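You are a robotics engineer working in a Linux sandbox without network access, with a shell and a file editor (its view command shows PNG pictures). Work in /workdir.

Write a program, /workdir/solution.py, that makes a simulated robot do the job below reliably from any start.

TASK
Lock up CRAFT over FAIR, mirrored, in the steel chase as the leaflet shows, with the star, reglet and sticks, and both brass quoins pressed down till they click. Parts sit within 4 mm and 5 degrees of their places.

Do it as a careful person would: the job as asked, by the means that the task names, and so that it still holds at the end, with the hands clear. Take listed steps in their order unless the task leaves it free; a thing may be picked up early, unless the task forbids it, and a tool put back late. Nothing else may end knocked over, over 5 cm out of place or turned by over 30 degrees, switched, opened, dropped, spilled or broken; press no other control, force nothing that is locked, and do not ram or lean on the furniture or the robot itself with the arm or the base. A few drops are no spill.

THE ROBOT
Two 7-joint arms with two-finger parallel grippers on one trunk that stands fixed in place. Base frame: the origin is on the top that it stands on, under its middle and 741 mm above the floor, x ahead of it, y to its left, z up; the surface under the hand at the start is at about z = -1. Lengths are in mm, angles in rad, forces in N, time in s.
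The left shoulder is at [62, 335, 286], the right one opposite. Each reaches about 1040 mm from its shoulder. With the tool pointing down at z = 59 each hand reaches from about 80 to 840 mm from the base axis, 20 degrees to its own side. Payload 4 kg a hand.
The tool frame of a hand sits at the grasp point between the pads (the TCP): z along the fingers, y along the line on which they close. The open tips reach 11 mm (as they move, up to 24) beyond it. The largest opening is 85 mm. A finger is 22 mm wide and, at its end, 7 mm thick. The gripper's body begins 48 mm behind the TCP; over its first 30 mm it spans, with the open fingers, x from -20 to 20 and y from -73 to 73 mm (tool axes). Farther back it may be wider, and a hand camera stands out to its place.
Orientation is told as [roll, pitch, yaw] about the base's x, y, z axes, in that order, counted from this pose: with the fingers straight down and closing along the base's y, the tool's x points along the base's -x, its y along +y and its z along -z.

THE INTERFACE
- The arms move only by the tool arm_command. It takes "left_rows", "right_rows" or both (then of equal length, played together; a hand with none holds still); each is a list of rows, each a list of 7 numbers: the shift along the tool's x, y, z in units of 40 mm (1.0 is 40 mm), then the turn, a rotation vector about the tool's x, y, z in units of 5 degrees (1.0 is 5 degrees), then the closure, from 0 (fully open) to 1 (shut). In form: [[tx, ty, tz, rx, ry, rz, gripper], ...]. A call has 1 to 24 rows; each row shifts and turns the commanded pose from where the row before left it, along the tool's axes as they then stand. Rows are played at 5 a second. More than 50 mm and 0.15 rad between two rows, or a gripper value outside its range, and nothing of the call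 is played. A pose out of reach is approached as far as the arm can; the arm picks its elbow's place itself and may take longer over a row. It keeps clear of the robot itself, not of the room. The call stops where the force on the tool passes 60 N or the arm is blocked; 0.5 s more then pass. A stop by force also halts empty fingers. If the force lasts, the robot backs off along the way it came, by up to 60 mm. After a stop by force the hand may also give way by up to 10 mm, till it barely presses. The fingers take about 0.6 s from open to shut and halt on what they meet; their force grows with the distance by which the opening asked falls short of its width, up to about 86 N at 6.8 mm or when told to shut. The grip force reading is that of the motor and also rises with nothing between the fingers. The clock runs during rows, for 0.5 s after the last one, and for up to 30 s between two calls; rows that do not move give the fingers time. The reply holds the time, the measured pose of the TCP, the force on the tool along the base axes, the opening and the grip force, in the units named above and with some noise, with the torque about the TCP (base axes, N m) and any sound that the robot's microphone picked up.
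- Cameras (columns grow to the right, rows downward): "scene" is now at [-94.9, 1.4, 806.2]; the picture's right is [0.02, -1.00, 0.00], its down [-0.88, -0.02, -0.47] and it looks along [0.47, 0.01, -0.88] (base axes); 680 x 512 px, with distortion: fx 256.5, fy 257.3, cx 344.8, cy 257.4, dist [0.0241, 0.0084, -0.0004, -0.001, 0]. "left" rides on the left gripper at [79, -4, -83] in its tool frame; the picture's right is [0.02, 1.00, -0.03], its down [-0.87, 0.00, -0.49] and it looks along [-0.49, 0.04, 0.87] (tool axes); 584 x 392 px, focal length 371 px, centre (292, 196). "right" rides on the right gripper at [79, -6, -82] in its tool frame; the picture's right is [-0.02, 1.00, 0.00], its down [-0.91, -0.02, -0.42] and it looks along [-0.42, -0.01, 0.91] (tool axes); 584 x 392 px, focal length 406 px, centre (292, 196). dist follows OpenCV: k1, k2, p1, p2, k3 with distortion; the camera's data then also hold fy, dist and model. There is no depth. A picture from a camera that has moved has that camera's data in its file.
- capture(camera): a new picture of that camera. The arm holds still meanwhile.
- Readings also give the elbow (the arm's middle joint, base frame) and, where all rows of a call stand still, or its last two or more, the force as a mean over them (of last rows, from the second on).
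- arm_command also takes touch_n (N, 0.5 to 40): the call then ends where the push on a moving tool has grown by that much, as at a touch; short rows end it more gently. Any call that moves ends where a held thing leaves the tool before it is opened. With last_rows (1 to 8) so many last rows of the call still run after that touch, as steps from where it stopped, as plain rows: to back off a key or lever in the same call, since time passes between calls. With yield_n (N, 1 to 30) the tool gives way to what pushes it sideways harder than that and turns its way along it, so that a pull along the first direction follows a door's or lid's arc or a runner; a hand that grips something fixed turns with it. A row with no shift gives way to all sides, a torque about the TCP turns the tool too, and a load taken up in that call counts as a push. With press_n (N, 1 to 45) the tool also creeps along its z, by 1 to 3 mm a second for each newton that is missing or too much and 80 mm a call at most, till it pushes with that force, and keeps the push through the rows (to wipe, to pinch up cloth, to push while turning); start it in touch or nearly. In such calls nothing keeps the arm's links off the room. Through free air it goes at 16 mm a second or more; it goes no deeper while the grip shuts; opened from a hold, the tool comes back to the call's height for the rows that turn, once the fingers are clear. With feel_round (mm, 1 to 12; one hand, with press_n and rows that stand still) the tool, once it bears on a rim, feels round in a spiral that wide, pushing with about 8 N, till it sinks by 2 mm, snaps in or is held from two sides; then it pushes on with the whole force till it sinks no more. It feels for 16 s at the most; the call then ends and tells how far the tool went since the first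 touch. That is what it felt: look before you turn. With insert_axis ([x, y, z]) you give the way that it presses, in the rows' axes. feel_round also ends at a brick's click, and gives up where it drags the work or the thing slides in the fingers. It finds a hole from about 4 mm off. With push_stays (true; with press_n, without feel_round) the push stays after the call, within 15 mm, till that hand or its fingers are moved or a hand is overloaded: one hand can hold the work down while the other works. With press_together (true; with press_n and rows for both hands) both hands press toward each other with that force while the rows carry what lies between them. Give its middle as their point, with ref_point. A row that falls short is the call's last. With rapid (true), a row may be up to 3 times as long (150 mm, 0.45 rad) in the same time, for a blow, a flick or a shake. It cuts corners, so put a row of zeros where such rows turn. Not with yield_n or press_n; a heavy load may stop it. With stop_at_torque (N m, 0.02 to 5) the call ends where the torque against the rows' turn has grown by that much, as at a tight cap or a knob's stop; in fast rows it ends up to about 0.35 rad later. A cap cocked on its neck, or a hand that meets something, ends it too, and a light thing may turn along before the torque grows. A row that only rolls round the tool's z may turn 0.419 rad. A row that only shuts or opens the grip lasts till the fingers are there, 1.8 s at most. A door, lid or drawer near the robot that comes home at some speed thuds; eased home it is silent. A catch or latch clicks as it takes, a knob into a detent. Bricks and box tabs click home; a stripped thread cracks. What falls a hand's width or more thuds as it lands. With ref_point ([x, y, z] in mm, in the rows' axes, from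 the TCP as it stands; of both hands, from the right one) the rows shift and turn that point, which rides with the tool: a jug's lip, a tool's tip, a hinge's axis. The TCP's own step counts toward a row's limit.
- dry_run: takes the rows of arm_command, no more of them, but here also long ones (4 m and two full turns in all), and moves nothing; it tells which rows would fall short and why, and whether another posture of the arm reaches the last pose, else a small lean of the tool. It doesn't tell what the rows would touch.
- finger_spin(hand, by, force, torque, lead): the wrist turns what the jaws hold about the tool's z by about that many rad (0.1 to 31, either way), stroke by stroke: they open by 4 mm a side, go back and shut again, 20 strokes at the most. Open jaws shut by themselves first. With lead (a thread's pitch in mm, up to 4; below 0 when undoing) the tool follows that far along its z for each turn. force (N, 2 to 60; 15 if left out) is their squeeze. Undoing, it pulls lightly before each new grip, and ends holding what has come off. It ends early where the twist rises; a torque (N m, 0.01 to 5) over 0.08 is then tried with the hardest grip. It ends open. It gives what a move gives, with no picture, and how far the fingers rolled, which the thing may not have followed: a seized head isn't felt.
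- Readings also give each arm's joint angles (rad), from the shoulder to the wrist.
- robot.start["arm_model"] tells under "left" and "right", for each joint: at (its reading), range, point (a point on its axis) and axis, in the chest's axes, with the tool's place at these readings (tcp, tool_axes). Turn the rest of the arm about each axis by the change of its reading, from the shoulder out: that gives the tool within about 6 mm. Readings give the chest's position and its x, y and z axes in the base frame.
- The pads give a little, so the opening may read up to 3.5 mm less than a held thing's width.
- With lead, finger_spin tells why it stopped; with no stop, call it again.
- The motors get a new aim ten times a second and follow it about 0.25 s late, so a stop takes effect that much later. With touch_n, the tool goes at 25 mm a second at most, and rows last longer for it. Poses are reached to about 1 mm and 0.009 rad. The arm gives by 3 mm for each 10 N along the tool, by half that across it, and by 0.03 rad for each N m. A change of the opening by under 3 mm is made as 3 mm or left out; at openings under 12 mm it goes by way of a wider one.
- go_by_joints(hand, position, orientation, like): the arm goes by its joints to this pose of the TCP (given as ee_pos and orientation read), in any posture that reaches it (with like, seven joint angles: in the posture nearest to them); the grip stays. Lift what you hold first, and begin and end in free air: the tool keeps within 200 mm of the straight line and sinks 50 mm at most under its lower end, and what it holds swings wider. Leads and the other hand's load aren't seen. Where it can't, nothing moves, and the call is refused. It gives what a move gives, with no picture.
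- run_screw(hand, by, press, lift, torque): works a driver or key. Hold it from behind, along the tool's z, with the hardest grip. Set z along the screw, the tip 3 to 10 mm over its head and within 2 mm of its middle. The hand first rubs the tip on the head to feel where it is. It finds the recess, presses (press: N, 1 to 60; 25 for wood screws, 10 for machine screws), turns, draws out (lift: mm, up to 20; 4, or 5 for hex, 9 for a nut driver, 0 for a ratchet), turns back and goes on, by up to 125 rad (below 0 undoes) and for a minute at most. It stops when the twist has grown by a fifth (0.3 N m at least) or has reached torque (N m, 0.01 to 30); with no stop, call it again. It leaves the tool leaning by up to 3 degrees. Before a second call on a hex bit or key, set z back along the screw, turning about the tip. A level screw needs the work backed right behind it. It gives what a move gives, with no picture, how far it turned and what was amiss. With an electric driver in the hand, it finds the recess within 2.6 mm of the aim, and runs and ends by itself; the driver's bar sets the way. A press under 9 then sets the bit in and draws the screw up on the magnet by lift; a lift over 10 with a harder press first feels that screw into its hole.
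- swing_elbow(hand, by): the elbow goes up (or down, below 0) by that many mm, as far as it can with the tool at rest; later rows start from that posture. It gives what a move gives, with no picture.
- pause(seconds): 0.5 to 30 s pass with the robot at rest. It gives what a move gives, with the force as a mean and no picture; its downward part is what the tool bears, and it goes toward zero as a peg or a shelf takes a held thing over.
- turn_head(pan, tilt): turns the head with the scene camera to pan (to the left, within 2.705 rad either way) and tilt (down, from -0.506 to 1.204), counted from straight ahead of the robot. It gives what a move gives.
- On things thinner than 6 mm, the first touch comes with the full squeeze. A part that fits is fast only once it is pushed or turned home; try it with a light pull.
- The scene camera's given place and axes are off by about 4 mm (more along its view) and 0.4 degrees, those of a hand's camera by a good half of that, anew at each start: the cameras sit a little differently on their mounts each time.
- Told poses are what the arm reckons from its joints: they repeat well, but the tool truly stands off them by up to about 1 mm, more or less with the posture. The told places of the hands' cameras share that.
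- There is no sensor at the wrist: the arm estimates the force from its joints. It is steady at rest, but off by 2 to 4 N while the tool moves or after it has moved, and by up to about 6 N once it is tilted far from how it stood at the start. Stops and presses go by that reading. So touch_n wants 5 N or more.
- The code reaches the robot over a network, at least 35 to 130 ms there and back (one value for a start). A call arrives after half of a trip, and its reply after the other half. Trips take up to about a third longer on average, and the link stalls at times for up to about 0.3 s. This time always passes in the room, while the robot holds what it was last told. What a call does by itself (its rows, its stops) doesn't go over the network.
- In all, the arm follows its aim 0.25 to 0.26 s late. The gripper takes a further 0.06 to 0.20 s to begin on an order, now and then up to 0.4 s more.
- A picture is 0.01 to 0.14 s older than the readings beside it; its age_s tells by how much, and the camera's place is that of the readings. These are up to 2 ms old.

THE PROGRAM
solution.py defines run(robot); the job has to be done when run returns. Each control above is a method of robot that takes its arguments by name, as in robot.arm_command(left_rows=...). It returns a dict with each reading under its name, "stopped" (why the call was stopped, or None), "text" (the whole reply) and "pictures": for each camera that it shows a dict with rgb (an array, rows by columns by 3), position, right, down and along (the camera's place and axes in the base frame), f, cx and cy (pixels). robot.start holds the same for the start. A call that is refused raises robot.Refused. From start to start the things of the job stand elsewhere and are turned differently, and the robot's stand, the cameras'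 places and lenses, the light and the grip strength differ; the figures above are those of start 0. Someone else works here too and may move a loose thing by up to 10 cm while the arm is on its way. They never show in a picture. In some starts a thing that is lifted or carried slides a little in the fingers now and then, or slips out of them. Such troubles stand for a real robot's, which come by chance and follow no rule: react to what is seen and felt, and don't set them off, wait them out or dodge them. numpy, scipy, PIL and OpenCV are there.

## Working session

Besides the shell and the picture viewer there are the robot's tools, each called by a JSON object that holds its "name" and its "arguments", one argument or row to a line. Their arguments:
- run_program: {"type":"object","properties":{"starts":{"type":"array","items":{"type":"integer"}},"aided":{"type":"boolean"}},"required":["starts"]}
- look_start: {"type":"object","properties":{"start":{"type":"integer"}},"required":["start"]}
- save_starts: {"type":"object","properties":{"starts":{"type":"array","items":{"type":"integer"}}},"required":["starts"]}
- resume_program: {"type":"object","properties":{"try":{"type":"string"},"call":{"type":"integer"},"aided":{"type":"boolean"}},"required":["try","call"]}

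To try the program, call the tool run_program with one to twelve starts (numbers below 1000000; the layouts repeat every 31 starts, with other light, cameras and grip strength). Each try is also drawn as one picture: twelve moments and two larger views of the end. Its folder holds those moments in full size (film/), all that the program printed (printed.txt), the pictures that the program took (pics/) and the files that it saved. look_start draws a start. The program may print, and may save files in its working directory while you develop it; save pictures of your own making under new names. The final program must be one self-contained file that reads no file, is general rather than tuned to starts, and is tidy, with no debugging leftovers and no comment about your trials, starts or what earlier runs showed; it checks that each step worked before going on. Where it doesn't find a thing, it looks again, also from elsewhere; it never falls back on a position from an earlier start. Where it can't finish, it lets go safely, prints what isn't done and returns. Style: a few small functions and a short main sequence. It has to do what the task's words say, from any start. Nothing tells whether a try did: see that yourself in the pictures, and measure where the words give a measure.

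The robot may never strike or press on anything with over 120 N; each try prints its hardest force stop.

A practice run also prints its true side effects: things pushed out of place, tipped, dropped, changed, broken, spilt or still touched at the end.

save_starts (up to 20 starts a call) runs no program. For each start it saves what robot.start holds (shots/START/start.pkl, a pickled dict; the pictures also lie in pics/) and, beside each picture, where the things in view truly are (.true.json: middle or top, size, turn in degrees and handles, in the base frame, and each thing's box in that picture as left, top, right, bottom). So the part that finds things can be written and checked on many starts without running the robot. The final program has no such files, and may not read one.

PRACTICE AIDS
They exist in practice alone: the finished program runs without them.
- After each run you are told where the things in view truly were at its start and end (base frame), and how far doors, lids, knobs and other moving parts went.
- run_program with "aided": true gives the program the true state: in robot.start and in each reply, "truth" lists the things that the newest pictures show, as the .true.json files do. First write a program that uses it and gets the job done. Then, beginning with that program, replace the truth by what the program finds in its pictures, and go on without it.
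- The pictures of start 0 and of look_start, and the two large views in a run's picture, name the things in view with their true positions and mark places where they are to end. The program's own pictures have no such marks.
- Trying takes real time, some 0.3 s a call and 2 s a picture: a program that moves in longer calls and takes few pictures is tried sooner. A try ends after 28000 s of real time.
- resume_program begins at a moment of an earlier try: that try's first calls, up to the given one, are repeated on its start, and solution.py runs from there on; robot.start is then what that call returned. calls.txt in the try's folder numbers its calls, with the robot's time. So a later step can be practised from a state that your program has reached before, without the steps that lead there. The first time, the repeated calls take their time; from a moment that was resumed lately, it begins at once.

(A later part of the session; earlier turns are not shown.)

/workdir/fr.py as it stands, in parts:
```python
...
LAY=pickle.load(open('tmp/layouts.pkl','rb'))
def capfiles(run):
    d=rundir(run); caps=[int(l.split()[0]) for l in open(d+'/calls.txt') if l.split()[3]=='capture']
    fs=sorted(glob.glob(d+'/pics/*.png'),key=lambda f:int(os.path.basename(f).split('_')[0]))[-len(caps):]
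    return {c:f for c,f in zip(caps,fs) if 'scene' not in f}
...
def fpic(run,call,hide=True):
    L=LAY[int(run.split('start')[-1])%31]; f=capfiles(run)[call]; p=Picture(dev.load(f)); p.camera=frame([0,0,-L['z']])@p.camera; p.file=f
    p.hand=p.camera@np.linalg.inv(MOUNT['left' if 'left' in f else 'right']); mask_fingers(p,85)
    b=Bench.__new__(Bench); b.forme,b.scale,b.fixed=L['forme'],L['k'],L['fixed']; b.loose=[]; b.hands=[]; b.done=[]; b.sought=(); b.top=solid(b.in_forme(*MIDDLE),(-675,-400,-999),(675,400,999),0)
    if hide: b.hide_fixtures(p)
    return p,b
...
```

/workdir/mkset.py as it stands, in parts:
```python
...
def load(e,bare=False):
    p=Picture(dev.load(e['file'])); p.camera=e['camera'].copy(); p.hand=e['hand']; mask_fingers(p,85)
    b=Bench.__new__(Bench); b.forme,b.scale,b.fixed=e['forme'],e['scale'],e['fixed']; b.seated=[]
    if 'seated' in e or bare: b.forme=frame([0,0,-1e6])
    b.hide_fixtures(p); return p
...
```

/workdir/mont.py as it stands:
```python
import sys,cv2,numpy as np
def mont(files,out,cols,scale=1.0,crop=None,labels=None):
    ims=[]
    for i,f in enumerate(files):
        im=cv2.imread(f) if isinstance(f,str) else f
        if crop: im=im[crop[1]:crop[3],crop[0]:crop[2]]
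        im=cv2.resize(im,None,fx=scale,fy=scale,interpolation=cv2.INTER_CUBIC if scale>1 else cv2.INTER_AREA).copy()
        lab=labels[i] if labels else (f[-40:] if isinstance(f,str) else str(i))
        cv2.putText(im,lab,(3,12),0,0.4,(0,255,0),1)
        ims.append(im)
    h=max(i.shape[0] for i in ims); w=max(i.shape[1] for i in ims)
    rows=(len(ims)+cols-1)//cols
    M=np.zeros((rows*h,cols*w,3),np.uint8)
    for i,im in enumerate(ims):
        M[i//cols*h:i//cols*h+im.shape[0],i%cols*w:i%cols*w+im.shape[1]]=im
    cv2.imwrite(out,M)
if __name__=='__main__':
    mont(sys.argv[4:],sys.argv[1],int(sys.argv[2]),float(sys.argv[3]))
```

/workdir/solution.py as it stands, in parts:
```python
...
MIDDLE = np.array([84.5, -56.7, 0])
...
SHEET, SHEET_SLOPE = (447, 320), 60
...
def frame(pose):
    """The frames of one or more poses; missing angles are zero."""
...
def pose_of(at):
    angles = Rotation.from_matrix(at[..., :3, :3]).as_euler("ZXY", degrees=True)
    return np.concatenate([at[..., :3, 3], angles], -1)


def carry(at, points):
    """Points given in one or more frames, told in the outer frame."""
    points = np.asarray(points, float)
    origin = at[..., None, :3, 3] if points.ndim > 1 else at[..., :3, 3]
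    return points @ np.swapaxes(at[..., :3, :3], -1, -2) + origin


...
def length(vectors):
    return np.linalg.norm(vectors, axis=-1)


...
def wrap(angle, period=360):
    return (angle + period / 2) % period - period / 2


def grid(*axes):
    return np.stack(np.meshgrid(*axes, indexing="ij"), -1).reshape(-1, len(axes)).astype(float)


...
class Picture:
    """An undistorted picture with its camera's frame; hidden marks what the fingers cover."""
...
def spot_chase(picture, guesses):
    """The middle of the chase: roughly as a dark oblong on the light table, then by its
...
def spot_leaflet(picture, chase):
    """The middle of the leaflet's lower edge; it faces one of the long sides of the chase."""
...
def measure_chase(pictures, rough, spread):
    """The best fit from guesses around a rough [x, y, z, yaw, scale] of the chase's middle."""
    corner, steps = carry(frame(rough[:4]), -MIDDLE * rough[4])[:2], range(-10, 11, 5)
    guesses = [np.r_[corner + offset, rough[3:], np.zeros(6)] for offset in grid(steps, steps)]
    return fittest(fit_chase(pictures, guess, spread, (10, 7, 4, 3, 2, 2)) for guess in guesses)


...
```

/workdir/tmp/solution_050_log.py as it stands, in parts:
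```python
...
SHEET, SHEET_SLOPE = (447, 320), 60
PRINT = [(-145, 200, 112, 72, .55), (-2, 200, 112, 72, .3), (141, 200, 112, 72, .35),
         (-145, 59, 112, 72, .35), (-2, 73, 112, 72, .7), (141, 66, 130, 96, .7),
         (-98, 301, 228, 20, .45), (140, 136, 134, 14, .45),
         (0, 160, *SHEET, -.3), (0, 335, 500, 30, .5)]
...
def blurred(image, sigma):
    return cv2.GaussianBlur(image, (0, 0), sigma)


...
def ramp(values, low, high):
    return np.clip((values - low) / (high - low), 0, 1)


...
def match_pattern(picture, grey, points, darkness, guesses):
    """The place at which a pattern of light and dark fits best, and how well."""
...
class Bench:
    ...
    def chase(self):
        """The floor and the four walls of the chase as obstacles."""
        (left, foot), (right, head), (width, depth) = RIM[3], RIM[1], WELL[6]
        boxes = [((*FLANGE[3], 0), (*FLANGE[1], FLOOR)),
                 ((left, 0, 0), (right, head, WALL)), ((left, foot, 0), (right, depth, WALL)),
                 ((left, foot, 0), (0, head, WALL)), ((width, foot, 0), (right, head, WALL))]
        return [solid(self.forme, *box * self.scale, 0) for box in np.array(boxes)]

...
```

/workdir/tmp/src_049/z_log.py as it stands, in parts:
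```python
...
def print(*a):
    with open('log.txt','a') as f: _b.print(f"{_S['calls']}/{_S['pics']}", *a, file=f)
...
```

{"name": "run_program", "arguments": {
  "starts": [2000,2001,2002,2003,2004,2005,2006,2007,2008,2009,2010,2011]
}}

```text
start 2000: the program ran to its end; ended at 33 s after 10 calls; force stops 0; side effects: none; picture: runs/051_start2000/film.png
truly, at the start (base frame, mm): letter c type block middle [57.0, 248.0, 4.0], turned -91.0 degrees; letter r type block middle [357.0, -217.0, 4.0], turned 85.0 degrees; letter a type block middle [114.0, -58.0, 4.0], turned 96.0 degrees; letter t type block middle [232.0, -263.0, 4.0], turned 55.0 degrees; letter f type block middle [291.0, -397.0, 4.0], turned -147.0 degrees; letter a type block middle [196.0, 134.0, 4.0], turned -3.0 degrees; letter i type block middle [456.0, -275.0, 4.0], turned 7.0 degrees; letter r type block middle [433.0, 311.0, 4.0], turned -134.0 degrees; star type block middle [139.0, 26.0, 4.0], turned -12.0 degrees; thin red reglet middle [282.0, 305.0, 0.0], turned -170.0 degrees; short spacing stick middle [355.0, -335.0, 0.0], turned -158.0 degrees; long spacing stick middle [373.0, -26.0, 0.0], turned -82.0 degrees; short quoin middle [148.0, -267.0, 0.0], turned -166.0 degrees; long quoin middle [321.0, 162.0, 0.0], turned 74.0 degrees; poster leaflet middle [526.0, 39.0, 121.0], turned -89.0 degrees; steel chase middle [268.0, -28.0, 2.0], turned -86.0 degrees
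truly, at the end (base frame, mm): letter c type block middle [57.0, 248.0, 4.0], turned -91.0 degrees; letter r type block middle [357.0, -217.0, 4.0], turned 85.0 degrees; letter a type block middle [114.0, -58.0, 4.0], turned 96.0 degrees; letter f type block middle [158.0, 413.0, 4.0], turned 133.0 degrees; letter t type block middle [232.0, -263.0, 4.0], turned 55.0 degrees; letter f type block middle [291.0, -397.0, 4.0], turned -147.0 degrees; letter a type block middle [196.0, 134.0, 4.0], turned -3.0 degrees; letter i type block middle [456.0, -275.0, 4.0], turned 7.0 degrees; letter r type block middle [433.0, 311.0, 4.0], turned -134.0 degrees; star type block middle [139.0, 26.0, 4.0], turned -12.0 degrees; thin red reglet middle [282.0, 305.0, 0.0], turned -170.0 degrees; short spacing stick middle [355.0, -335.0, 0.0], turned -158.0 degrees; long spacing stick middle [373.0, -26.0, 0.0], turned -82.0 degrees; short quoin middle [148.0, -267.0, 0.0], turned -166.0 degrees; long quoin middle [321.0, 162.0, 0.0], turned 74.0 degrees; letter s type block middle [364.0, -266.0, 4.0], turned -94.0 degrees

start 2001: the program ran to its end; ended at 29 s after 10 calls; force stops 0; side effects: none; picture: runs/051_start2001/film.png
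truly, at the start (base frame, mm): letter c type block middle [281.0, -169.0, 9.0], turned 164.0 degrees; letter r type block middle [144.0, -173.0, 9.0], turned -81.0 degrees; letter a type block middle [411.0, -262.0, 9.0], turned 66.0 degrees; letter f type block middle [188.0, 244.0, 9.0], turned -76.0 degrees; letter t type block middle [342.0, 258.0, 9.0], turned 144.0 degrees; letter f type block middle [424.0, 228.0, 9.0], turned 114.0 degrees; letter a type block middle [115.0, 216.0, 9.0], turned 57.0 degrees; letter i type block middle [149.0, 141.0, 9.0], turned 154.0 degrees; letter r type block middle [320.0, -271.0, 9.0], turned -60.0 degrees; star type block middle [378.0, -364.0, 9.0], turned 75.0 degrees; thin red reglet middle [230.0, 340.0, 6.0], turned -5.0 degrees; long spacing stick middle [443.0, -19.0, 6.0], turned -90.0 degrees; short quoin middle [327.0, 457.0, 6.0], turned 176.0 degrees; long quoin middle [178.0, -265.0, 6.0], turned 145.0 degrees; poster leaflet middle [615.0, 100.0, 130.0], turned -88.0 degrees; letter o type block middle [369.0, 360.0, 19.0], turned -99.0 degrees
truly, at the end (base frame, mm): letter c type block middle [281.0, -169.0, 9.0], turned 164.0 degrees; letter r type block middle [144.0, -173.0, 9.0], turned -81.0 degrees; letter a type block middle [411.0, -262.0, 9.0], turned 66.0 degrees; letter f type block middle [188.0, 244.0, 9.0], turned -76.0 degrees; letter t type block middle [342.0, 258.0, 9.0], turned 144.0 degrees; letter f type block middle [424.0, 228.0, 9.0], turned 114.0 degrees; letter a type block middle [115.0, 216.0, 9.0], turned 57.0 degrees; letter i type block middle [149.0, 141.0, 9.0], turned 154.0 degrees; letter r type block middle [320.0, -271.0, 9.0], turned -60.0 degrees; star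 type block middle [378.0, -364.0, 9.0], turned 75.0 degrees; thin red reglet middle [230.0, 340.0, 6.0], turned -5.0 degrees; long spacing stick middle [443.0, -19.0, 6.0], turned -90.0 degrees; short quoin middle [327.0, 457.0, 6.0], turned 176.0 degrees; long quoin middle [178.0, -265.0, 6.0], turned 145.0 degrees; letter o type block middle [369.0, 360.0, 19.0], turned -99.0 degrees

start 2002: the program ran to its end; ended at 29 s after 10 calls; force stops 0; side effects: none; picture: runs/051_start2002/film.png
truly, at the start (base frame, mm): letter c type block middle [635.0, -279.0, 7.0], turned 132.0 degrees; letter r type block middle [274.0, 376.0, 7.0], turned 72.0 degrees; letter a type block middle [553.0, -297.0, 7.0], turned 175.0 degrees; letter f type block middle [294.0, -272.0, 7.0], turned -83.0 degrees; letter t type block middle [399.0, 327.0, 7.0], turned 108.0 degrees; letter f type block middle [175.0, 279.0, 7.0], turned 82.0 degrees; letter a type block middle [241.0, 186.0, 7.0], turned -12.0 degrees; letter i type block middle [413.0, 145.0, 7.0], turned -179.0 degrees; letter r type block middle [602.0, -158.0, 7.0], turned -177.0 degrees; star type block middle [240.0, -223.0, 7.0], turned -87.0 degrees; thin red reglet middle [231.0, 426.0, 4.0], turned 11.0 degrees; short spacing stick middle [233.0, -398.0, 4.0], turned -171.0 degrees; long spacing stick middle [457.0, 23.0, 4.0], turned -92.0 degrees; short quoin middle [194.0, 119.0, 4.0], turned 152.0 degrees; long quoin middle [514.0, -196.0, 6.0], turned 85.0 degrees; poster leaflet middle [596.0, 100.0, 127.0], turned -89.0 degrees
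truly, at the end (base frame, mm): letter c type block middle [635.0, -279.0, 7.0], turned 132.0 degrees; letter r type block middle [274.0, 376.0, 7.0], turned 72.0 degrees; letter a type block middle [553.0, -297.0, 7.0], turned 175.0 degrees; letter f type block middle [294.0, -272.0, 7.0], turned -83.0 degrees; letter t type block middle [399.0, 327.0, 7.0], turned 108.0 degrees; letter f type block middle [175.0, 279.0, 7.0], turned 82.0 degrees; letter a type block middle [241.0, 186.0, 7.0], turned -12.0 degrees; letter i type block middle [413.0, 145.0, 7.0], turned -179.0 degrees; letter r type block middle [602.0, -158.0, 7.0], turned -177.0 degrees; star type block middle [240.0, -223.0, 7.0], turned -87.0 degrees; thin red reglet middle [231.0, 426.0, 4.0], turned 11.0 degrees; short spacing stick middle [233.0, -398.0, 4.0], turned -171.0 degrees; long spacing stick middle [457.0, 23.0, 4.0], turned -92.0 degrees; short quoin middle [194.0, 119.0, 4.0], turned 152.0 degrees; long quoin middle [514.0, -196.0, 6.0], turned 85.0 degrees; letter s type block middle [467.0, -290.0, 18.0], turned -73.0 degrees

start 2003: the program ran to its end; ended at 30 s after 10 calls; force stops 0; side effects: none; picture: runs/051_start2003/film.png
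truly, at the start (base frame, mm): letter c type block middle [312.0, -413.0, 7.0], turned -152.0 degrees; letter r type block middle [388.0, 190.0, 7.0], turned -105.0 degrees; letter a type block middle [255.0, 397.0, 7.0], turned -172.0 degrees; letter f type block middle [257.0, -193.0, 7.0], turned 5.0 degrees; letter t type block middle [359.0, -204.0, 7.0], turned 126.0 degrees; letter f type block middle [494.0, -330.0, 7.0], turned -40.0 degrees; letter a type block middle [176.0, 419.0, 7.0], turned -85.0 degrees; letter i type block middle [500.0, -440.0, 7.0], turned 63.0 degrees; letter r type block middle [437.0, 381.0, 7.0], turned -136.0 degrees; star type block middle [307.0, 211.0, 7.0], turned -87.0 degrees; thin red reglet middle [272.0, 331.0, 3.0], turned 173.0 degrees; short spacing stick middle [281.0, -301.0, 3.0], turned 70.0 degrees; long spacing stick middle [428.0, -49.0, 3.0], turned -96.0 degrees; short quoin middle [167.0, -162.0, 3.0], turned -18.0 degrees; long quoin middle [102.0, 124.0, 3.0], turned 131.0 degrees; letter s type block middle [472.0, -239.0, 17.0], turned -123.0 degrees
truly, at the end (base frame, mm): letter c type block middle [312.0, -413.0, 7.0], turned -152.0 degrees; letter r type block middle [388.0, 190.0, 7.0], turned -105.0 degrees; letter a type block middle [255.0, 397.0, 7.0], turned -172.0 degrees; letter f type block middle [257.0, -193.0, 7.0], turned 5.0 degrees; letter t type block middle [359.0, -204.0, 7.0], turned 126.0 degrees; letter f type block middle [494.0, -330.0, 7.0], turned -40.0 degrees; letter a type block middle [176.0, 419.0, 7.0], turned -85.0 degrees; letter i type block middle [500.0, -440.0, 7.0], turned 63.0 degrees; letter r type block middle [437.0, 381.0, 7.0], turned -136.0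 degrees; star type block middle [307.0, 211.0, 7.0], turned -87.0 degrees; thin red reglet middle [272.0, 331.0, 3.0], turned 173.0 degrees; short spacing stick middle [281.0, -301.0, 3.0], turned 70.0 degrees; long spacing stick middle [428.0, -49.0, 3.0], turned -96.0 degrees; short quoin middle [167.0, -162.0, 3.0], turned -18.0 degrees; long quoin middle [102.0, 124.0, 3.0], turned 131.0 degrees; letter o type block middle [403.0, 324.0, 7.0], turned -43.0 degrees

start 2004: the program ran to its end; ended at 30 s after 10 calls; force stops 0; side effects: none; picture: runs/051_start2004/film.png
truly, at the start (base frame, mm): letter c type block middle [284.0, -305.0, 3.0], turned 91.0 degrees; letter r type block middle [365.0, 241.0, 3.0], turned -78.0 degrees; letter a type block middle [439.0, 232.0, 3.0], turned 22.0 degrees; letter f type block middle [506.0, -495.0, 3.0], turned -91.0 degrees; letter t type block middle [267.0, 60.0, 3.0], turned -14.0 degrees; letter f type block middle [258.0, -377.0, 3.0], turned -19.0 degrees; letter a type block middle [173.0, 238.0, 3.0], turned -1.0 degrees; letter i type block middle [247.0, -443.0, 3.0], turned -34.0 degrees; letter r type block middle [205.0, -330.0, 3.0], turned -159.0 degrees; star type block middle [227.0, 336.0, 3.0], turned -3.0 degrees; thin red reglet middle [411.0, -202.0, -1.0], turned 93.0 degrees; short spacing stick middle [431.0, 356.0, -1.0], turned -174.0 degrees; long spacing stick middle [130.0, 91.0, -1.0], turned 75.0 degrees; short quoin middle [71.0, -231.0, -1.0], turned -86.0 degrees; long quoin middle [340.0, -482.0, -1.0], turned -65.0 degrees; letter s type block middle [390.0, -349.0, 14.0], turned -114.0 degrees
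truly, at the end (base frame, mm): letter c type block middle [284.0, -305.0, 3.0], turned 91.0 degrees; letter r type block middle [365.0, 241.0, 3.0], turned -78.0 degrees; letter a type block middle [439.0, 232.0, 3.0], turned 22.0 degrees; letter f type block middle [506.0, -495.0, 3.0], turned -91.0 degrees; letter t type block middle [267.0, 60.0, 3.0], turned -14.0 degrees; letter f type block middle [258.0, -377.0, 3.0], turned -19.0 degrees; letter a type block middle [173.0, 238.0, 3.0], turned -1.0 degrees; letter i type block middle [247.0, -443.0, 3.0], turned -34.0 degrees; letter r type block middle [205.0, -330.0, 3.0], turned -159.0 degrees; star type block middle [227.0, 336.0, 3.0], turned -3.0 degrees; thin red reglet middle [411.0, -202.0, -1.0], turned 93.0 degrees; short spacing stick middle [431.0, 356.0, -1.0], turned -174.0 degrees; long spacing stick middle [130.0, 91.0, -1.0], turned 75.0 degrees; short quoin middle [71.0, -231.0, -1.0], turned -86.0 degrees; long quoin middle [340.0, -482.0, -1.0], turned -65.0 degrees; letter s type block middle [390.0, -349.0, 14.0], turned -114.0 degrees

start 2005: the program ran to its end; ended at 33 s after 10 calls; force stops 0; side effects: none; picture: runs/051_start2005/film.png
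truly, at the start (base frame, mm): letter c type block middle [400.0, 204.0, 10.0], turned -146.0 degrees; letter r type block middle [308.0, -323.0, 10.0], turned 58.0 degrees; letter a type block middle [87.0, 143.0, 10.0], turned -112.0 degrees; letter f type block middle [506.0, 329.0, 10.0], turned 111.0 degrees; letter t type block middle [377.0, -182.0, 10.0], turned 161.0 degrees; letter f type block middle [188.0, -36.0, 10.0], turned 48.0 degrees; letter a type block middle [289.0, 395.0, 10.0], turned 52.0 degrees; letter i type block middle [221.0, -196.0, 10.0], turned 105.0 degrees; letter r type block middle [538.0, -261.0, 10.0], turned -59.0 degrees; star type block middle [390.0, -315.0, 10.0], turned 168.0 degrees; thin red reglet middle [463.0, -40.0, 6.0], turned -91.0 degrees; short spacing stick middle [199.0, -315.0, 6.0], turned -64.0 degrees; long spacing stick middle [381.0, 298.0, 6.0], turned -5.0 degrees; short quoin middle [335.0, -249.0, 6.0], turned 147.0 degrees; long quoin middle [183.0, 363.0, 6.0], turned -66.0 degrees; steel chase middle [327.0, 6.0, 8.0], turned -95.0 degrees
truly, at the end (base frame, mm): letter c type block middle [400.0, 204.0, 10.0], turned -146.0 degrees; letter r type block middle [308.0, -323.0, 10.0], turned 58.0 degrees; letter a type block middle [87.0, 143.0, 10.0], turned -112.0 degrees; letter f type block middle [506.0, 329.0, 10.0], turned 111.0 degrees; letter t type block middle [377.0, -182.0, 10.0], turned 161.0 degrees; letter f type block middle [188.0, -36.0, 10.0], turned 48.0 degrees; letter a type block middle [289.0, 395.0, 10.0], turned 52.0 degrees; letter i type block middle [221.0, -196.0, 10.0], turned 105.0 degrees; letter r type block middle [538.0, -261.0, 10.0], turned -59.0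 degrees; star type block middle [390.0, -315.0, 10.0], turned 168.0 degrees; thin red reglet middle [463.0, -40.0, 6.0], turned -91.0 degrees; short spacing stick middle [199.0, -315.0, 6.0], turned -64.0 degrees; long spacing stick middle [381.0, 298.0, 6.0], turned -5.0 degrees; short quoin middle [335.0, -249.0, 6.0], turned 147.0 degrees; long quoin middle [183.0, 363.0, 6.0], turned -66.0 degrees

start 2006: the program ran to its end; ended at 31 s after 10 calls; force stops 0; side effects: none; picture: runs/051_start2006/film.png
truly, at the start (base frame, mm): letter c type block middle [321.0, -336.0, 10.0], turned -94.0 degrees; letter r type block middle [386.0, 179.0, 10.0], turned -41.0 degrees; letter a type block middle [174.0, 66.0, 10.0], turned -172.0 degrees; letter f type block middle [357.0, -167.0, 10.0], turned 5.0 degrees; letter t type block middle [491.0, 426.0, 10.0], turned 34.0 degrees; letter f type block middle [436.0, 90.0, 10.0], turned 40.0 degrees; letter a type block middle [558.0, -382.0, 10.0], turned -28.0 degrees; letter i type block middle [343.0, -238.0, 10.0], turned -31.0 degrees; letter r type block middle [337.0, 262.0, 10.0], turned -110.0 degrees; star type block middle [415.0, -364.0, 10.0], turned 73.0 degrees; thin red reglet middle [463.0, -31.0, 7.0], turned -115.0 degrees; short spacing stick middle [190.0, -386.0, 7.0], turned -15.0 degrees; long spacing stick middle [86.0, 176.0, 7.0], turned 148.0 degrees; short quoin middle [265.0, 270.0, 7.0], turned -114.0 degrees; long quoin middle [354.0, 369.0, 7.0], turned 137.0 degrees; steel chase middle [314.0, -19.0, 9.0], turned -95.0 degrees
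truly, at the end (base frame, mm): letter c type block middle [321.0, -336.0, 10.0], turned -94.0 degrees; letter r type block middle [386.0, 179.0, 10.0], turned -41.0 degrees; letter a type block middle [174.0, 66.0, 10.0], turned -172.0 degrees; letter f type block middle [357.0, -167.0, 10.0], turned 5.0 degrees; letter t type block middle [491.0, 426.0, 10.0], turned 34.0 degrees; letter f type block middle [436.0, 90.0, 10.0], turned 40.0 degrees; letter a type block middle [558.0, -382.0, 10.0], turned -28.0 degrees; letter i type block middle [343.0, -238.0, 10.0], turned -31.0 degrees; letter r type block middle [337.0, 262.0, 10.0], turned -110.0 degrees; star type block middle [415.0, -364.0, 10.0], turned 73.0 degrees; thin red reglet middle [463.0, -31.0, 7.0], turned -115.0 degrees; short spacing stick middle [190.0, -386.0, 7.0], turned -15.0 degrees; long spacing stick middle [86.0, 176.0, 7.0], turned 148.0 degrees; short quoin middle [265.0, 270.0, 7.0], turned -114.0 degrees; long quoin middle [354.0, 369.0, 7.0], turned 137.0 degrees; letter s type block middle [413.0, -262.0, 11.0], turned -90.0 degrees

start 2007: the program ran to its end; ended at 30 s after 10 calls; force stops 0; side effects: none; picture: runs/051_start2007/film.png
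truly, at the start (base frame, mm): letter c type block middle [88.0, -117.0, 3.0], turned 151.0 degrees; letter r type block middle [116.0, 109.0, 3.0], turned 2.0 degrees; letter f type block middle [310.0, -290.0, 3.0], turned -86.0 degrees; letter t type block middle [306.0, 196.0, 3.0], turned -43.0 degrees; letter f type block middle [483.0, -111.0, 3.0], turned -3.0 degrees; letter a type block middle [248.0, 303.0, 3.0], turned -105.0 degrees; letter i type block middle [146.0, 340.0, 3.0], turned 55.0 degrees; letter r type block middle [418.0, -275.0, 3.0], turned 172.0 degrees; star type block middle [405.0, -365.0, 3.0], turned 151.0 degrees; thin red reglet middle [419.0, 72.0, 0.0], turned -81.0 degrees; short spacing stick middle [458.0, 393.0, 0.0], turned -175.0 degrees; long spacing stick middle [316.0, 339.0, 0.0], turned -6.0 degrees; short quoin middle [323.0, -147.0, 0.0], turned -171.0 degrees; long quoin middle [227.0, -170.0, 0.0], turned 159.0 degrees; poster leaflet middle [568.0, 116.0, 115.0], turned -94.0 degrees; letter o type block middle [429.0, 262.0, 14.0], turned -107.0 degrees
truly, at the end (base frame, mm): letter c type block middle [88.0, -117.0, 3.0], turned 151.0 degrees; letter r type block middle [116.0, 109.0, 3.0], turned 2.0 degrees; letter f type block middle [310.0, -290.0, 3.0], turned -86.0 degrees; letter t type block middle [306.0, 196.0, 3.0], turned -43.0 degrees; letter f type block middle [483.0, -111.0, 3.0], turned -3.0 degrees; letter a type block middle [248.0, 303.0, 3.0], turned -105.0 degrees; letter i type block middle [146.0, 340.0, 3.0], turned 55.0 degrees; letter r type block middle [418.0, -275.0, 3.0], turned 172.0 degrees; star type block middle [405.0, -365.0, 3.0], turned 151.0 degrees; thin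 red reglet middle [419.0, 72.0, 0.0], turned -81.0 degrees; short spacing stick middle [458.0, 393.0, 0.0], turned -175.0 degrees; long spacing stick middle [316.0, 339.0, 0.0], turned -6.0 degrees; short quoin middle [323.0, -147.0, 0.0], turned -171.0 degrees; long quoin middle [227.0, -170.0, 0.0], turned 159.0 degrees; letter o type block middle [429.0, 262.0, 14.0], turned -107.0 degrees

start 2008: the program ran to its end; ended at 31 s after 10 calls; force stops 0; side effects: none; picture: runs/051_start2008/film.png
truly, at the start (base frame, mm): letter c type block middle [318.0, -316.0, 11.0], turned 115.0 degrees; letter r type block middle [279.0, 237.0, 11.0], turned -76.0 degrees; letter a type block middle [560.0, -335.0, 11.0], turned 93.0 degrees; letter f type block middle [96.0, -179.0, 11.0], turned 152.0 degrees; letter t type block middle [129.0, 43.0, 11.0], turned 139.0 degrees; letter f type block middle [372.0, 320.0, 11.0], turned -12.0 degrees; letter a type block middle [441.0, 380.0, 11.0], turned 52.0 degrees; letter i type block middle [367.0, 188.0, 11.0], turned -91.0 degrees; letter r type block middle [204.0, 244.0, 11.0], turned -127.0 degrees; star type block middle [450.0, -92.0, 11.0], turned 29.0 degrees; thin red reglet middle [425.0, 113.0, 7.0], turned 83.0 degrees; short spacing stick middle [509.0, -278.0, 7.0], turned -83.0 degrees; long spacing stick middle [231.0, 332.0, 7.0], turned -2.0 degrees; short quoin middle [247.0, -295.0, 7.0], turned -107.0 degrees; long quoin middle [355.0, 478.0, 7.0], turned -27.0 degrees; letter o type block middle [409.0, 243.0, 11.0], turned -95.0 degrees
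truly, at the end (base frame, mm): letter c type block middle [318.0, -316.0, 11.0], turned 115.0 degrees; letter r type block middle [279.0, 237.0, 11.0], turned -76.0 degrees; letter a type block middle [560.0, -335.0, 11.0], turned 93.0 degrees; letter f type block middle [96.0, -179.0, 11.0], turned 152.0 degrees; letter t type block middle [129.0, 43.0, 11.0], turned 139.0 degrees; letter f type block middle [372.0, 320.0, 11.0], turned -12.0 degrees; letter a type block middle [441.0, 380.0, 11.0], turned 52.0 degrees; letter i type block middle [367.0, 188.0, 11.0], turned -91.0 degrees; letter r type block middle [204.0, 244.0, 11.0], turned -127.0 degrees; star type block middle [450.0, -92.0, 11.0], turned 29.0 degrees; thin red reglet middle [425.0, 113.0, 7.0], turned 83.0 degrees; short spacing stick middle [509.0, -278.0, 7.0], turned -83.0 degrees; long spacing stick middle [231.0, 332.0, 7.0], turned -2.0 degrees; short quoin middle [247.0, -295.0, 7.0], turned -107.0 degrees; long quoin middle [355.0, 478.0, 7.0], turned -27.0 degrees; letter s type block middle [398.0, -295.0, 21.0], turned -113.0 degrees

start 2009: the program ran to its end; ended at 32 s after 10 calls; force stops 0; side effects: none; picture: runs/051_start2009/film.png
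truly, at the start (base frame, mm): letter c type block middle [336.0, 211.0, 11.0], turned -30.0 degrees; letter r type block middle [244.0, 378.0, 11.0], turned -140.0 degrees; letter a type block middle [452.0, -304.0, 11.0], turned 111.0 degrees; letter f type block middle [442.0, 213.0, 11.0], turned -24.0 degrees; letter t type block middle [135.0, 132.0, 11.0], turned -118.0 degrees; letter f type block middle [108.0, 219.0, 11.0], turned 125.0 degrees; letter a type block middle [233.0, -155.0, 11.0], turned 3.0 degrees; letter i type block middle [335.0, -131.0, 11.0], turned 158.0 degrees; letter r type block middle [187.0, -299.0, 11.0], turned 148.0 degrees; star type block middle [84.0, -84.0, 11.0], turned -36.0 degrees; thin red reglet middle [419.0, -17.0, 8.0], turned 87.0 degrees; short spacing stick middle [388.0, 413.0, 8.0], turned -148.0 degrees; long spacing stick middle [374.0, 348.0, 8.0], turned -7.0 degrees; short quoin middle [156.0, -81.0, 8.0], turned 66.0 degrees; long quoin middle [487.0, -396.0, 8.0], turned -26.0 degrees; letter o type block middle [488.0, 274.0, 18.0], turned 85.0 degrees
truly, at the end (base frame, mm): letter c type block middle [336.0, 211.0, 11.0], turned -30.0 degrees; letter r type block middle [244.0, 378.0, 11.0], turned -140.0 degrees; letter a type block middle [452.0, -304.0, 11.0], turned 111.0 degrees; letter f type block middle [442.0, 213.0, 11.0], turned -24.0 degrees; letter t type block middle [135.0, 132.0, 11.0], turned -118.0 degrees; letter f type block middle [108.0, 219.0, 11.0], turned 125.0 degrees; letter a type block middle [233.0, -155.0, 11.0], turned 3.0 degrees; letter i type block middle [335.0, -131.0, 11.0], turned 158.0 degrees; letter r type block middle [187.0, -299.0, 11.0], turned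 148.0 degrees; star type block middle [84.0, -84.0, 11.0], turned -36.0 degrees; thin red reglet middle [419.0, -17.0, 8.0], turned 87.0 degrees; short spacing stick middle [388.0, 413.0, 8.0], turned -148.0 degrees; long spacing stick middle [374.0, 348.0, 8.0], turned -7.0 degrees; short quoin middle [156.0, -81.0, 8.0], turned 66.0 degrees; long quoin middle [487.0, -396.0, 8.0], turned -26.0 degrees; letter s type block middle [339.0, -248.0, 15.0], turned 130.0 degrees

start 2010: the program ran to its end; ended at 28 s after 10 calls; force stops 0; side effects: none; picture: runs/051_start2010/film.png
truly, at the start (base frame, mm): letter c type block middle [315.0, -371.0, 4.0], turned 34.0 degrees; letter r type block middle [229.0, 273.0, 4.0], turned 110.0 degrees; letter a type block middle [151.0, -52.0, 4.0], turned 120.0 degrees; letter f type block middle [426.0, -389.0, 4.0], turned 125.0 degrees; letter t type block middle [453.0, 117.0, 4.0], turned 160.0 degrees; letter f type block middle [495.0, 286.0, 4.0], turned 67.0 degrees; letter a type block middle [266.0, -207.0, 4.0], turned 175.0 degrees; letter i type block middle [175.0, -369.0, 4.0], turned -43.0 degrees; letter r type block middle [117.0, 32.0, 4.0], turned 6.0 degrees; star type block middle [214.0, 341.0, 4.0], turned 29.0 degrees; thin red reglet middle [299.0, 134.0, 0.0], turned 177.0 degrees; short spacing stick middle [89.0, -169.0, 0.0], turned 164.0 degrees; long spacing stick middle [295.0, 293.0, 0.0], turned 110.0 degrees; short quoin middle [437.0, 33.0, 0.0], turned -72.0 degrees; long quoin middle [390.0, 390.0, 0.0], turned 104.0 degrees; letter s type block middle [416.0, -253.0, 4.0], turned -114.0 degrees
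truly, at the end (base frame, mm): letter c type block middle [315.0, -371.0, 4.0], turned 34.0 degrees; letter r type block middle [229.0, 273.0, 4.0], turned 110.0 degrees; letter a type block middle [151.0, -52.0, 4.0], turned 120.0 degrees; letter f type block middle [426.0, -389.0, 4.0], turned 125.0 degrees; letter t type block middle [453.0, 117.0, 4.0], turned 160.0 degrees; letter f type block middle [495.0, 286.0, 4.0], turned 67.0 degrees; letter a type block middle [266.0, -207.0, 4.0], turned 175.0 degrees; letter i type block middle [175.0, -369.0, 4.0], turned -43.0 degrees; letter r type block middle [117.0, 32.0, 4.0], turned 6.0 degrees; star type block middle [214.0, 341.0, 4.0], turned 29.0 degrees; thin red reglet middle [299.0, 134.0, 0.0], turned 177.0 degrees; short spacing stick middle [89.0, -169.0, 0.0], turned 164.0 degrees; long spacing stick middle [295.0, 293.0, 0.0], turned 110.0 degrees; short quoin middle [437.0, 33.0, 0.0], turned -72.0 degrees; long quoin middle [390.0, 390.0, 0.0], turned 104.0 degrees; letter o type block middle [368.0, 263.0, 15.0], turned -140.0 degrees

start 2011: the program ran to its end; ended at 29 s after 10 calls; force stops 0; side effects: none; picture: runs/051_start2011/film.png
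truly, at the start (base frame, mm): letter c type block middle [403.0, 190.0, 11.0], turned 174.0 degrees; letter r type block middle [193.0, -75.0, 11.0], turned -61.0 degrees; letter a type block middle [524.0, 454.0, 11.0], turned 51.0 degrees; letter f type block middle [538.0, -349.0, 11.0], turned -138.0 degrees; letter t type block middle [494.0, 146.0, 11.0], turned 171.0 degrees; letter a type block middle [144.0, 67.0, 11.0], turned 89.0 degrees; letter i type block middle [241.0, -189.0, 11.0], turned -7.0 degrees; letter r type block middle [109.0, -2.0, 11.0], turned 7.0 degrees; star type block middle [379.0, -290.0, 11.0], turned 2.0 degrees; thin red reglet middle [173.0, 293.0, 7.0], turned -132.0 degrees; short spacing stick middle [202.0, -348.0, 7.0], turned -140.0 degrees; long spacing stick middle [453.0, 23.0, 7.0], turned -89.0 degrees; short quoin middle [433.0, -148.0, 7.0], turned -180.0 degrees; long quoin middle [441.0, 361.0, 7.0], turned -59.0 degrees; letter s type block middle [475.0, -203.0, 16.0], turned 104.0 degrees; poster leaflet middle [632.0, 39.0, 128.0], turned -90.0 degrees
truly, at the end (base frame, mm): letter c type block middle [403.0, 190.0, 11.0], turned 174.0 degrees; letter r type block middle [193.0, -75.0, 11.0], turned -61.0 degrees; letter a type block middle [524.0, 454.0, 11.0], turned 51.0 degrees; letter f type block middle [538.0, -349.0, 11.0], turned -138.0 degrees; letter t type block middle [494.0, 146.0, 11.0], turned 171.0 degrees; letter f type block middle [152.0, 403.0, 11.0], turned 101.0 degrees; letter a type block middle [144.0, 67.0, 11.0], turned 89.0 degrees; letter i type block middle [241.0, -189.0, 11.0], turned -7.0 degrees; letter r type block middle [109.0, -2.0, 11.0], turned 7.0 degrees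; star type block middle [379.0, -290.0, 11.0], turned 2.0 degrees; thin red reglet middle [173.0, 293.0, 7.0], turned -132.0 degrees; short spacing stick middle [202.0, -348.0, 7.0], turned -140.0 degrees; long spacing stick middle [453.0, 23.0, 7.0], turned -89.0 degrees; short quoin middle [433.0, -148.0, 7.0], turned -180.0 degrees; long quoin middle [441.0, 361.0, 7.0], turned -59.0 degrees; letter o type block middle [406.0, 289.0, 11.0], turned -52.0 degrees
```

```bash
cd /workdir && cp tmp/solution_049.py solution.py && cat > t71.py <<'EOF'
import os; os.environ['OPENBLAS_NUM_THREADS']='1'
from fr import *
from multiprocessing import Pool
GS=grid(range(150, 701, 25), range(-400, 401, 25), [-4], range(0, 180, 15), [1.06])
def truth(s):
    L=LAY[s%31]; inv,half,_=L['fixed'][-1]; at=np.linalg.inv(inv)@frame([0,-half[1],half[2]]); p=pose_of(at)
    return np.r_[p[:2],-4,p[3],half[0]*2/SHEET[0]]
def one(a):
    f,s,c=a; p=Picture(dev.load(f))
    if c is None: c=spot_chase(p,GS)[0]
    l,w=spot_leaflet(p,c); t=truth(s)
    return f,s,c,l,w,length((l-t)[:2])
if __name__=='__main__':
    if os.path.exists('tmp/r71.pkl'): jobs=[r[:3] for r in pickle.load(open('tmp/r71.pkl','rb'))]
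    else:
        R,n=pickle.load(open('tmp/r61.pkl','rb'))
        jobs=[(r[0],r[1],None) for r in R[:n]]
        for d in sorted(glob.glob('/workdir/runs/04[6-9]_*')+glob.glob('/workdir/runs/05[01]_*')):
            fs=[f for f in sorted(glob.glob(d+'/pics/*scene.png')) if '/000_' not in f]
            if fs: jobs.append((fs[0],int(d.split('start')[-1].split('_')[0]),None))
    with Pool(2) as pool: R=pool.map(one,jobs)
    if not os.path.exists('tmp/r71.pkl'): pickle.dump(R,open('tmp/r71.pkl','wb'))
    print(len(R),np.percentile([(r[4],r[5],r[3][4]) for r in R],[0,5,25,50,95,100],axis=0).T)
    for f,s,c,l,w,e in R:
        if e>25 or w<.4: print(f[9:],s%31,l,round(w,2),round(e),truth(s))
    rel=np.array([[*carry(np.linalg.inv(frame([*carry(LAY[s]['forme'],MIDDLE*LAY[s]['k']),pose_of(LAY[s]['forme'])[3]])),truth(s)[:3])[:2],wrap(truth(s)[3]-pose_of(LAY[s]['forme'])[3]),truth(s)[4],truth(s)[0]] for s in range(31)])
    print(rel.min(0),rel.max(0))
EOF
time python3 t71.py
```

```text
124 [[  0.33   0.44   0.5    0.52   0.58   0.63]
 [  0.5    1.81   4.12   7.09  18.19 513.08]
 [  0.84   0.87   0.89   0.93   1.     1.01]]
start2/pics/014_scene.png 2 [522.09  19.21  -4.   267.     0.88] 0.42 158 [ 541.19 -137.46   -4.    -81.5     0.95]
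runs/049_start447/pics/013_scene.png 13 [ 5.95  1.62 -4.   87.    0.84] 0.33 512 [501.52 132.07  -4.   -84.     1.01]
runs/050_start447/pics/013_scene.png 13 [ 5.22  1.93 -4.   87.    0.84] 0.33 513 [501.52 132.07  -4.   -84.     1.01]
[-111.99  175.33   -5.      0.87  435.11] [ 42.3  217.42  10.25   1.01 552.94]
real	1m43.675s
user	2m58.135s
sys	0m15.481s
```

```bash
cd /workdir && cat > t72.py <<'EOF'
from t71 import *
def leaf(picture,chase,mode):
    flat = grid(np.arange(-246, 247, 12), np.arange(4, 341, 12), [0])
    dark = sum(shade * ramp(np.array([w, h]) / 2 - np.abs(flat[:, :2] - (x, y)), -6, 6).prod(1) for x, y, w, h, shade in PRINT)
    detail = picture.grey - blurred(picture.grey, 8)
    evened = .3 * detail / (np.sqrt(blurred(detail ** 2, 8)) + .05)
    out=[]
    for yaw in (chase[3], chase[3] + 180):
        guesses = [[*carry(frame([*chase[:3], yaw]), [x, y, 0]), yaw + turn, size]
               for x, y, turn,size in grid(range(-150, 151, 20), range(130, 271, 15), range(-21, 22, 7),(.87,.94,1.01))]
        out.append(match_pattern(picture, evened, carry(frame([0, 0, 0, 0, SHEET_SLOPE]), flat), dark, np.array(guesses)))
    return sorted(out,key=lambda o:-o[0][0])
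def two(a):
    f,s,c,l0,w0,e0=a; p=Picture(dev.load(f)); (l,w),(l2,w2)=leaf(p,c,0)
    return f,s,l,w,length((l-truth(s))[:2]),w2,w0,l2
if __name__=='__main__':
    with Pool(2) as pool: R=pool.map(two,pickle.load(open('tmp/r71.pkl','rb')))
    print(np.percentile([(r[3],r[4],r[5],r[3]-r[5],r[3]-r[6]) for r in R],[0,5,25,50,95,100],axis=0).T)
    for r in R:
        if r[4]>25 or r[3]<.44 or r[3]-r[5]<.12 or '447' in r[0]: print(r[0],r[2],np.round(r[3:7],2),r[7])
EOF
time python3 t72.py; python3 - <<'EOF'
import pickle
from mont import mont
R=pickle.load(open('/workdir/tmp/r71.pkl','rb'))
fs=[r[0] for r in R if r[5]>25]; print(fs)
mont(fs[:2],'/tmp/m.png',2,1.0,labels=['a','b'])
EOF
```

```text
[[  0.32   0.38   0.49   0.52   0.57   0.6 ]
 [  0.     1.83   4.16   7.14 352.37 398.71]
 [  0.26   0.29   0.31   0.33   0.55   0.63]
 [ -0.27  -0.17   0.16   0.19   0.26   0.27]
 [ -0.27  -0.17  -0.     0.     0.     0.2 ]]
runs/007_start4/pics/014_scene.png [586.81  81.06  -4.    -5.75   0.85] [  0.4  350.16   0.56   0.56] [ 466.69 -240.41   -4.    171.75    0.93]
runs/008_start2/pics/014_scene.png [522.34  19.32  -4.   267.     0.88] [  0.42 157.9    0.33   0.42] [  81.12 -340.75   -4.     94.25    0.84]
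runs/033_start28/pics/012_scene.png [520.78  43.7   -4.   273.5    0.91] [ 0.47 11.26  0.35  0.47] [60.88  9.8  -4.   92.75  0.84]
runs/019_start221/pics/012_scene.png [596.73  80.11  -4.    -5.     0.86] [  0.4  352.76   0.6    0.6 ] [ 471.87 -242.32   -4.    172.25    0.93]
runs/019_start254/pics/012_scene.png [606.31 163.3   -4.    -4.     0.84] [  0.36 391.87   0.63   0.63] [ 489.97 -207.67   -4.    181.      0.89]
runs/019_start264/pics/013_scene.png [433.09  45.59  -4.   270.75   0.91] [ 0.41 11.31  0.33  0.41] [16.55 21.53 -4.   94.25  0.87]
runs/036_start347/pics/011_scene.png [577.49 160.19  -4.     2.5    0.84] [  0.32 380.72   0.55   0.55] [ 486.2  -192.98   -4.    181.25    0.91]
runs/028_start378/pics/012_scene.png [605.27 170.85  -4.    -3.75   0.84] [  0.38 398.71   0.56   0.56] [ 477.26 -205.16   -4.    181.25    0.89]
runs/029_start376/pics/012_scene.png [590.62  71.43  -4.    -5.25   0.84] [  0.38 342.46   0.57   0.57] [ 471.74 -245.19   -4.    172.      0.93]
runs/037_start1024/pics/011_scene.png [542.45  44.67  -4.   269.75   0.98] [0.45 2.76 0.35 0.45] [134.22 109.39  -4.    94.75   0.85]
runs/041_start407/pics/012_scene.png [589.97  79.33  -4.    -5.5    0.85] [  0.37 349.62   0.52   0.52] [ 469.51 -241.97   -4.    172.      0.93]
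runs/038_start409/pics/012_scene.png [574.4  161.76  -4.     2.5    0.84] [  0.33 381.49   0.57   0.57] [ 482.65 -187.53   -4.    181.25    0.88]
runs/044_start440/pics/012_scene.png [549.28 152.3   -4.     1.75   0.84] [  0.33 366.93   0.53   0.53] [ 468.36 -203.17   -4.    181.5     0.89]
runs/045_start438/pics/012_scene.png [602.64  81.19  -4.    -5.25   0.85] [  0.39 355.96   0.52   0.52] [ 477.9  -246.1    -4.    172.25    0.94]
runs/045_start446/pics/011_scene.png [458.61 -68.3   -4.   261.75   0.99] [0.43 5.42 0.28 0.43] [30.16  0.41 -4.   83.5   0.97]
runs/045_start461/pics/012_scene.png [549.54  39.04  -4.   269.25   0.91] [0.43 3.04 0.26 0.43] [63.87  9.09 -4.   90.    0.84]
/workdir/runs/049_start447/pics/013_scene.png [507.41 128.81  -4.   275.75   1.01] [0.53 6.74 0.29 0.33] [49.69 14.25 -4.   96.25  0.84]
/workdir/runs/049_start454/pics/013_scene.png [ 496.75 -137.16   -4.    263.      0.89] [0.5  6.61 0.38 0.5 ] [  46.21 -123.41   -4.     89.75    1.04]
/workdir/runs/050_start447/pics/013_scene.png [506.96 129.24  -4.   275.75   1.01] [0.53 6.13 0.29 0.33] [49.61 14.2  -4.   96.25  0.84]
/workdir/runs/051_start2000/pics/014_scene.png [429.39  36.86  -4.   270.5    0.91] [ 0.51 11.64  0.41  0.51] [  19.35 -188.53   -4.     90.      0.84]
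['runs/008_start2/pics/014_scene.png', '/workdir/runs/049_start447/pics/013_scene.png', '/workdir/runs/050_start447/pics/013_scene.png']
real	2m29.612s
user	4m15.075s
sys	0m22.756s
```

View /tmp/m.png

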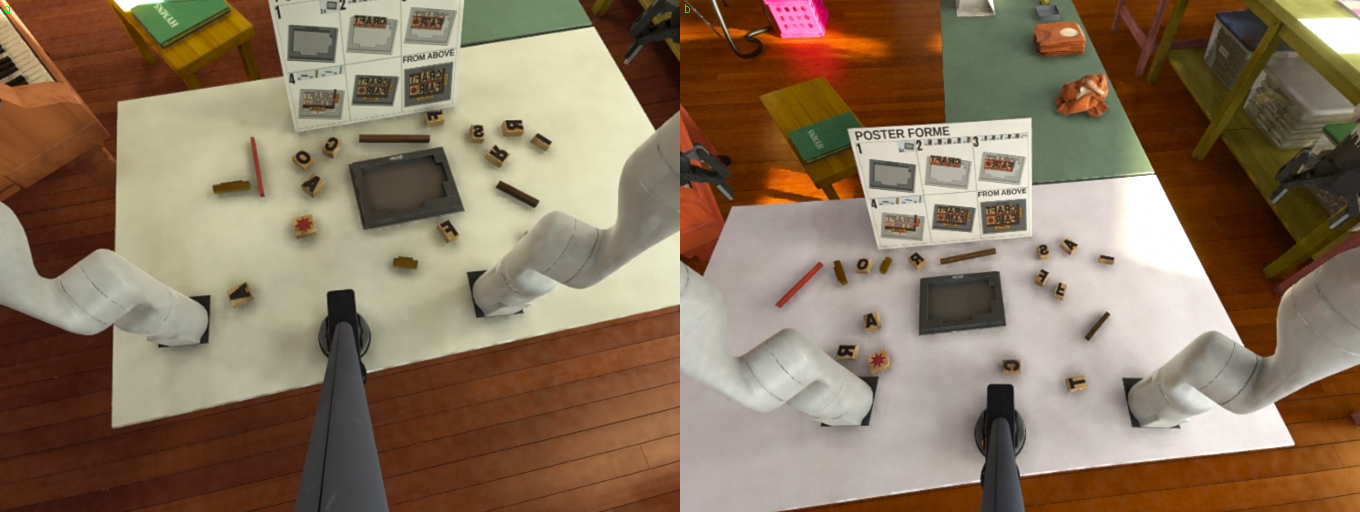

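```bash
cd /workdir && cat > t73.py <<'EOF'
import os; os.environ['OPENBLAS_NUM_THREADS']='1'
from fr import *
from multiprocessing import Pool
SP=np.array([10, 10, 5, .1, 3, 3, 8, .5, .5, .5])
def one(a):
    run,h=a
    try:
        cs=[c for c,f in capfiles(run).items() if h in f][:6]
        P=[fpic(run,c,hide=False) for c in cs]; b=P[0][1]; P=[p for p,_ in P]
        g=b.guesses(0)[0]+(2,-2,0,.5,0)
        r=[measure_chase(P,g+(0,0,0,t,0),SP)[1:] for t in (0,180)]
        return run,h,np.round(np.ravel(r),2)
    except Exception as e: return run,h,repr(e)
if __name__=='__main__':
    runs=['048_start453','048_start2']+[os.path.basename(d) for d in sorted(glob.glob('runs/049_*')+glob.glob('runs/044_*')) if '453' not in d]
    with Pool(2) as pool:
        for x in pool.imap(one,[(r,h) for r in runs for h in ('left','right')]): print(*x,flush=True)
EOF
nohup python3 t73.py > tmp/t73.txt 2>&1 &
printf 'def run(robot):\n    print(robot.start["stopped"], robot.start["clock"])\n' > solution.py
```

```text
(no output)
```

{"name": "resume_program", "arguments": {
  "try": "049_start447",
  "call": 104
}}

```text
start 447: the program ran to its end; ended at 241 s after 0 calls; force stops 0; side effects: none; picture: runs/052_start447/film.png
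truly, at the start (base frame, mm): letter c type block middle [134.0, -26.0, 11.0], turned 1.0 degrees; letter r type block middle [426.0, 235.0, 11.0], turned -43.0 degrees; letter a type block middle [245.0, 323.0, 11.0], turned -70.0 degrees; letter f type block middle [373.0, -113.0, 11.0], turned -118.0 degrees; letter t type block middle [98.0, -173.0, 11.0], turned 11.0 degrees; letter f type block middle [333.0, -159.0, 11.0], turned 69.0 degrees; letter a type block middle [480.0, -198.0, 11.0], turned -46.0 degrees; letter i type block middle [433.0, -297.0, 11.0], turned -13.0 degrees; letter r type block middle [168.0, 363.0, 11.0], turned -1.0 degrees; star type block middle [146.0, 285.0, 11.0], turned -156.0 degrees; thin red reglet middle [353.0, 533.0, 7.0], turned 151.0 degrees; short spacing stick middle [237.0, -244.0, 7.0], turned 137.0 degrees; long spacing stick middle [444.0, 93.0, 7.0], turned -76.0 degrees; short quoin middle [413.0, 323.0, 7.0], turned -102.0 degrees; long quoin middle [388.0, 440.0, 7.0], turned -151.0 degrees; poster leaflet middle [596.0, 142.0, 141.0], turned -84.0 degrees
truly, at the end (base frame, mm): letter c type block middle [134.0, -26.0, 11.0], turned 1.0 degrees; letter r type block middle [426.0, 235.0, 11.0], turned -43.0 degrees; letter a type block middle [245.0, 323.0, 11.0], turned -70.0 degrees; letter f type block middle [373.0, -113.0, 11.0], turned -118.0 degrees; letter t type block middle [98.0, -173.0, 11.0], turned 11.0 degrees; letter f type block middle [333.0, -159.0, 11.0], turned 69.0 degrees; letter a type block middle [480.0, -198.0, 11.0], turned -46.0 degrees; letter i type block middle [433.0, -297.0, 11.0], turned -13.0 degrees; letter r type block middle [168.0, 363.0, 11.0], turned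 -1.0 degrees; star type block middle [146.0, 285.0, 11.0], turned -156.0 degrees; thin red reglet middle [353.0, 533.0, 7.0], turned 151.0 degrees; short spacing stick middle [237.0, -244.0, 7.0], turned 137.0 degrees; long spacing stick middle [444.0, 93.0, 7.0], turned -76.0 degrees; short quoin middle [413.0, 323.0, 7.0], turned -102.0 degrees; long quoin middle [388.0, 440.0, 7.0], turned -151.0 degrees; letter s type block middle [459.0, -122.0, 10.0], turned -79.0 degrees
None 240.6
```

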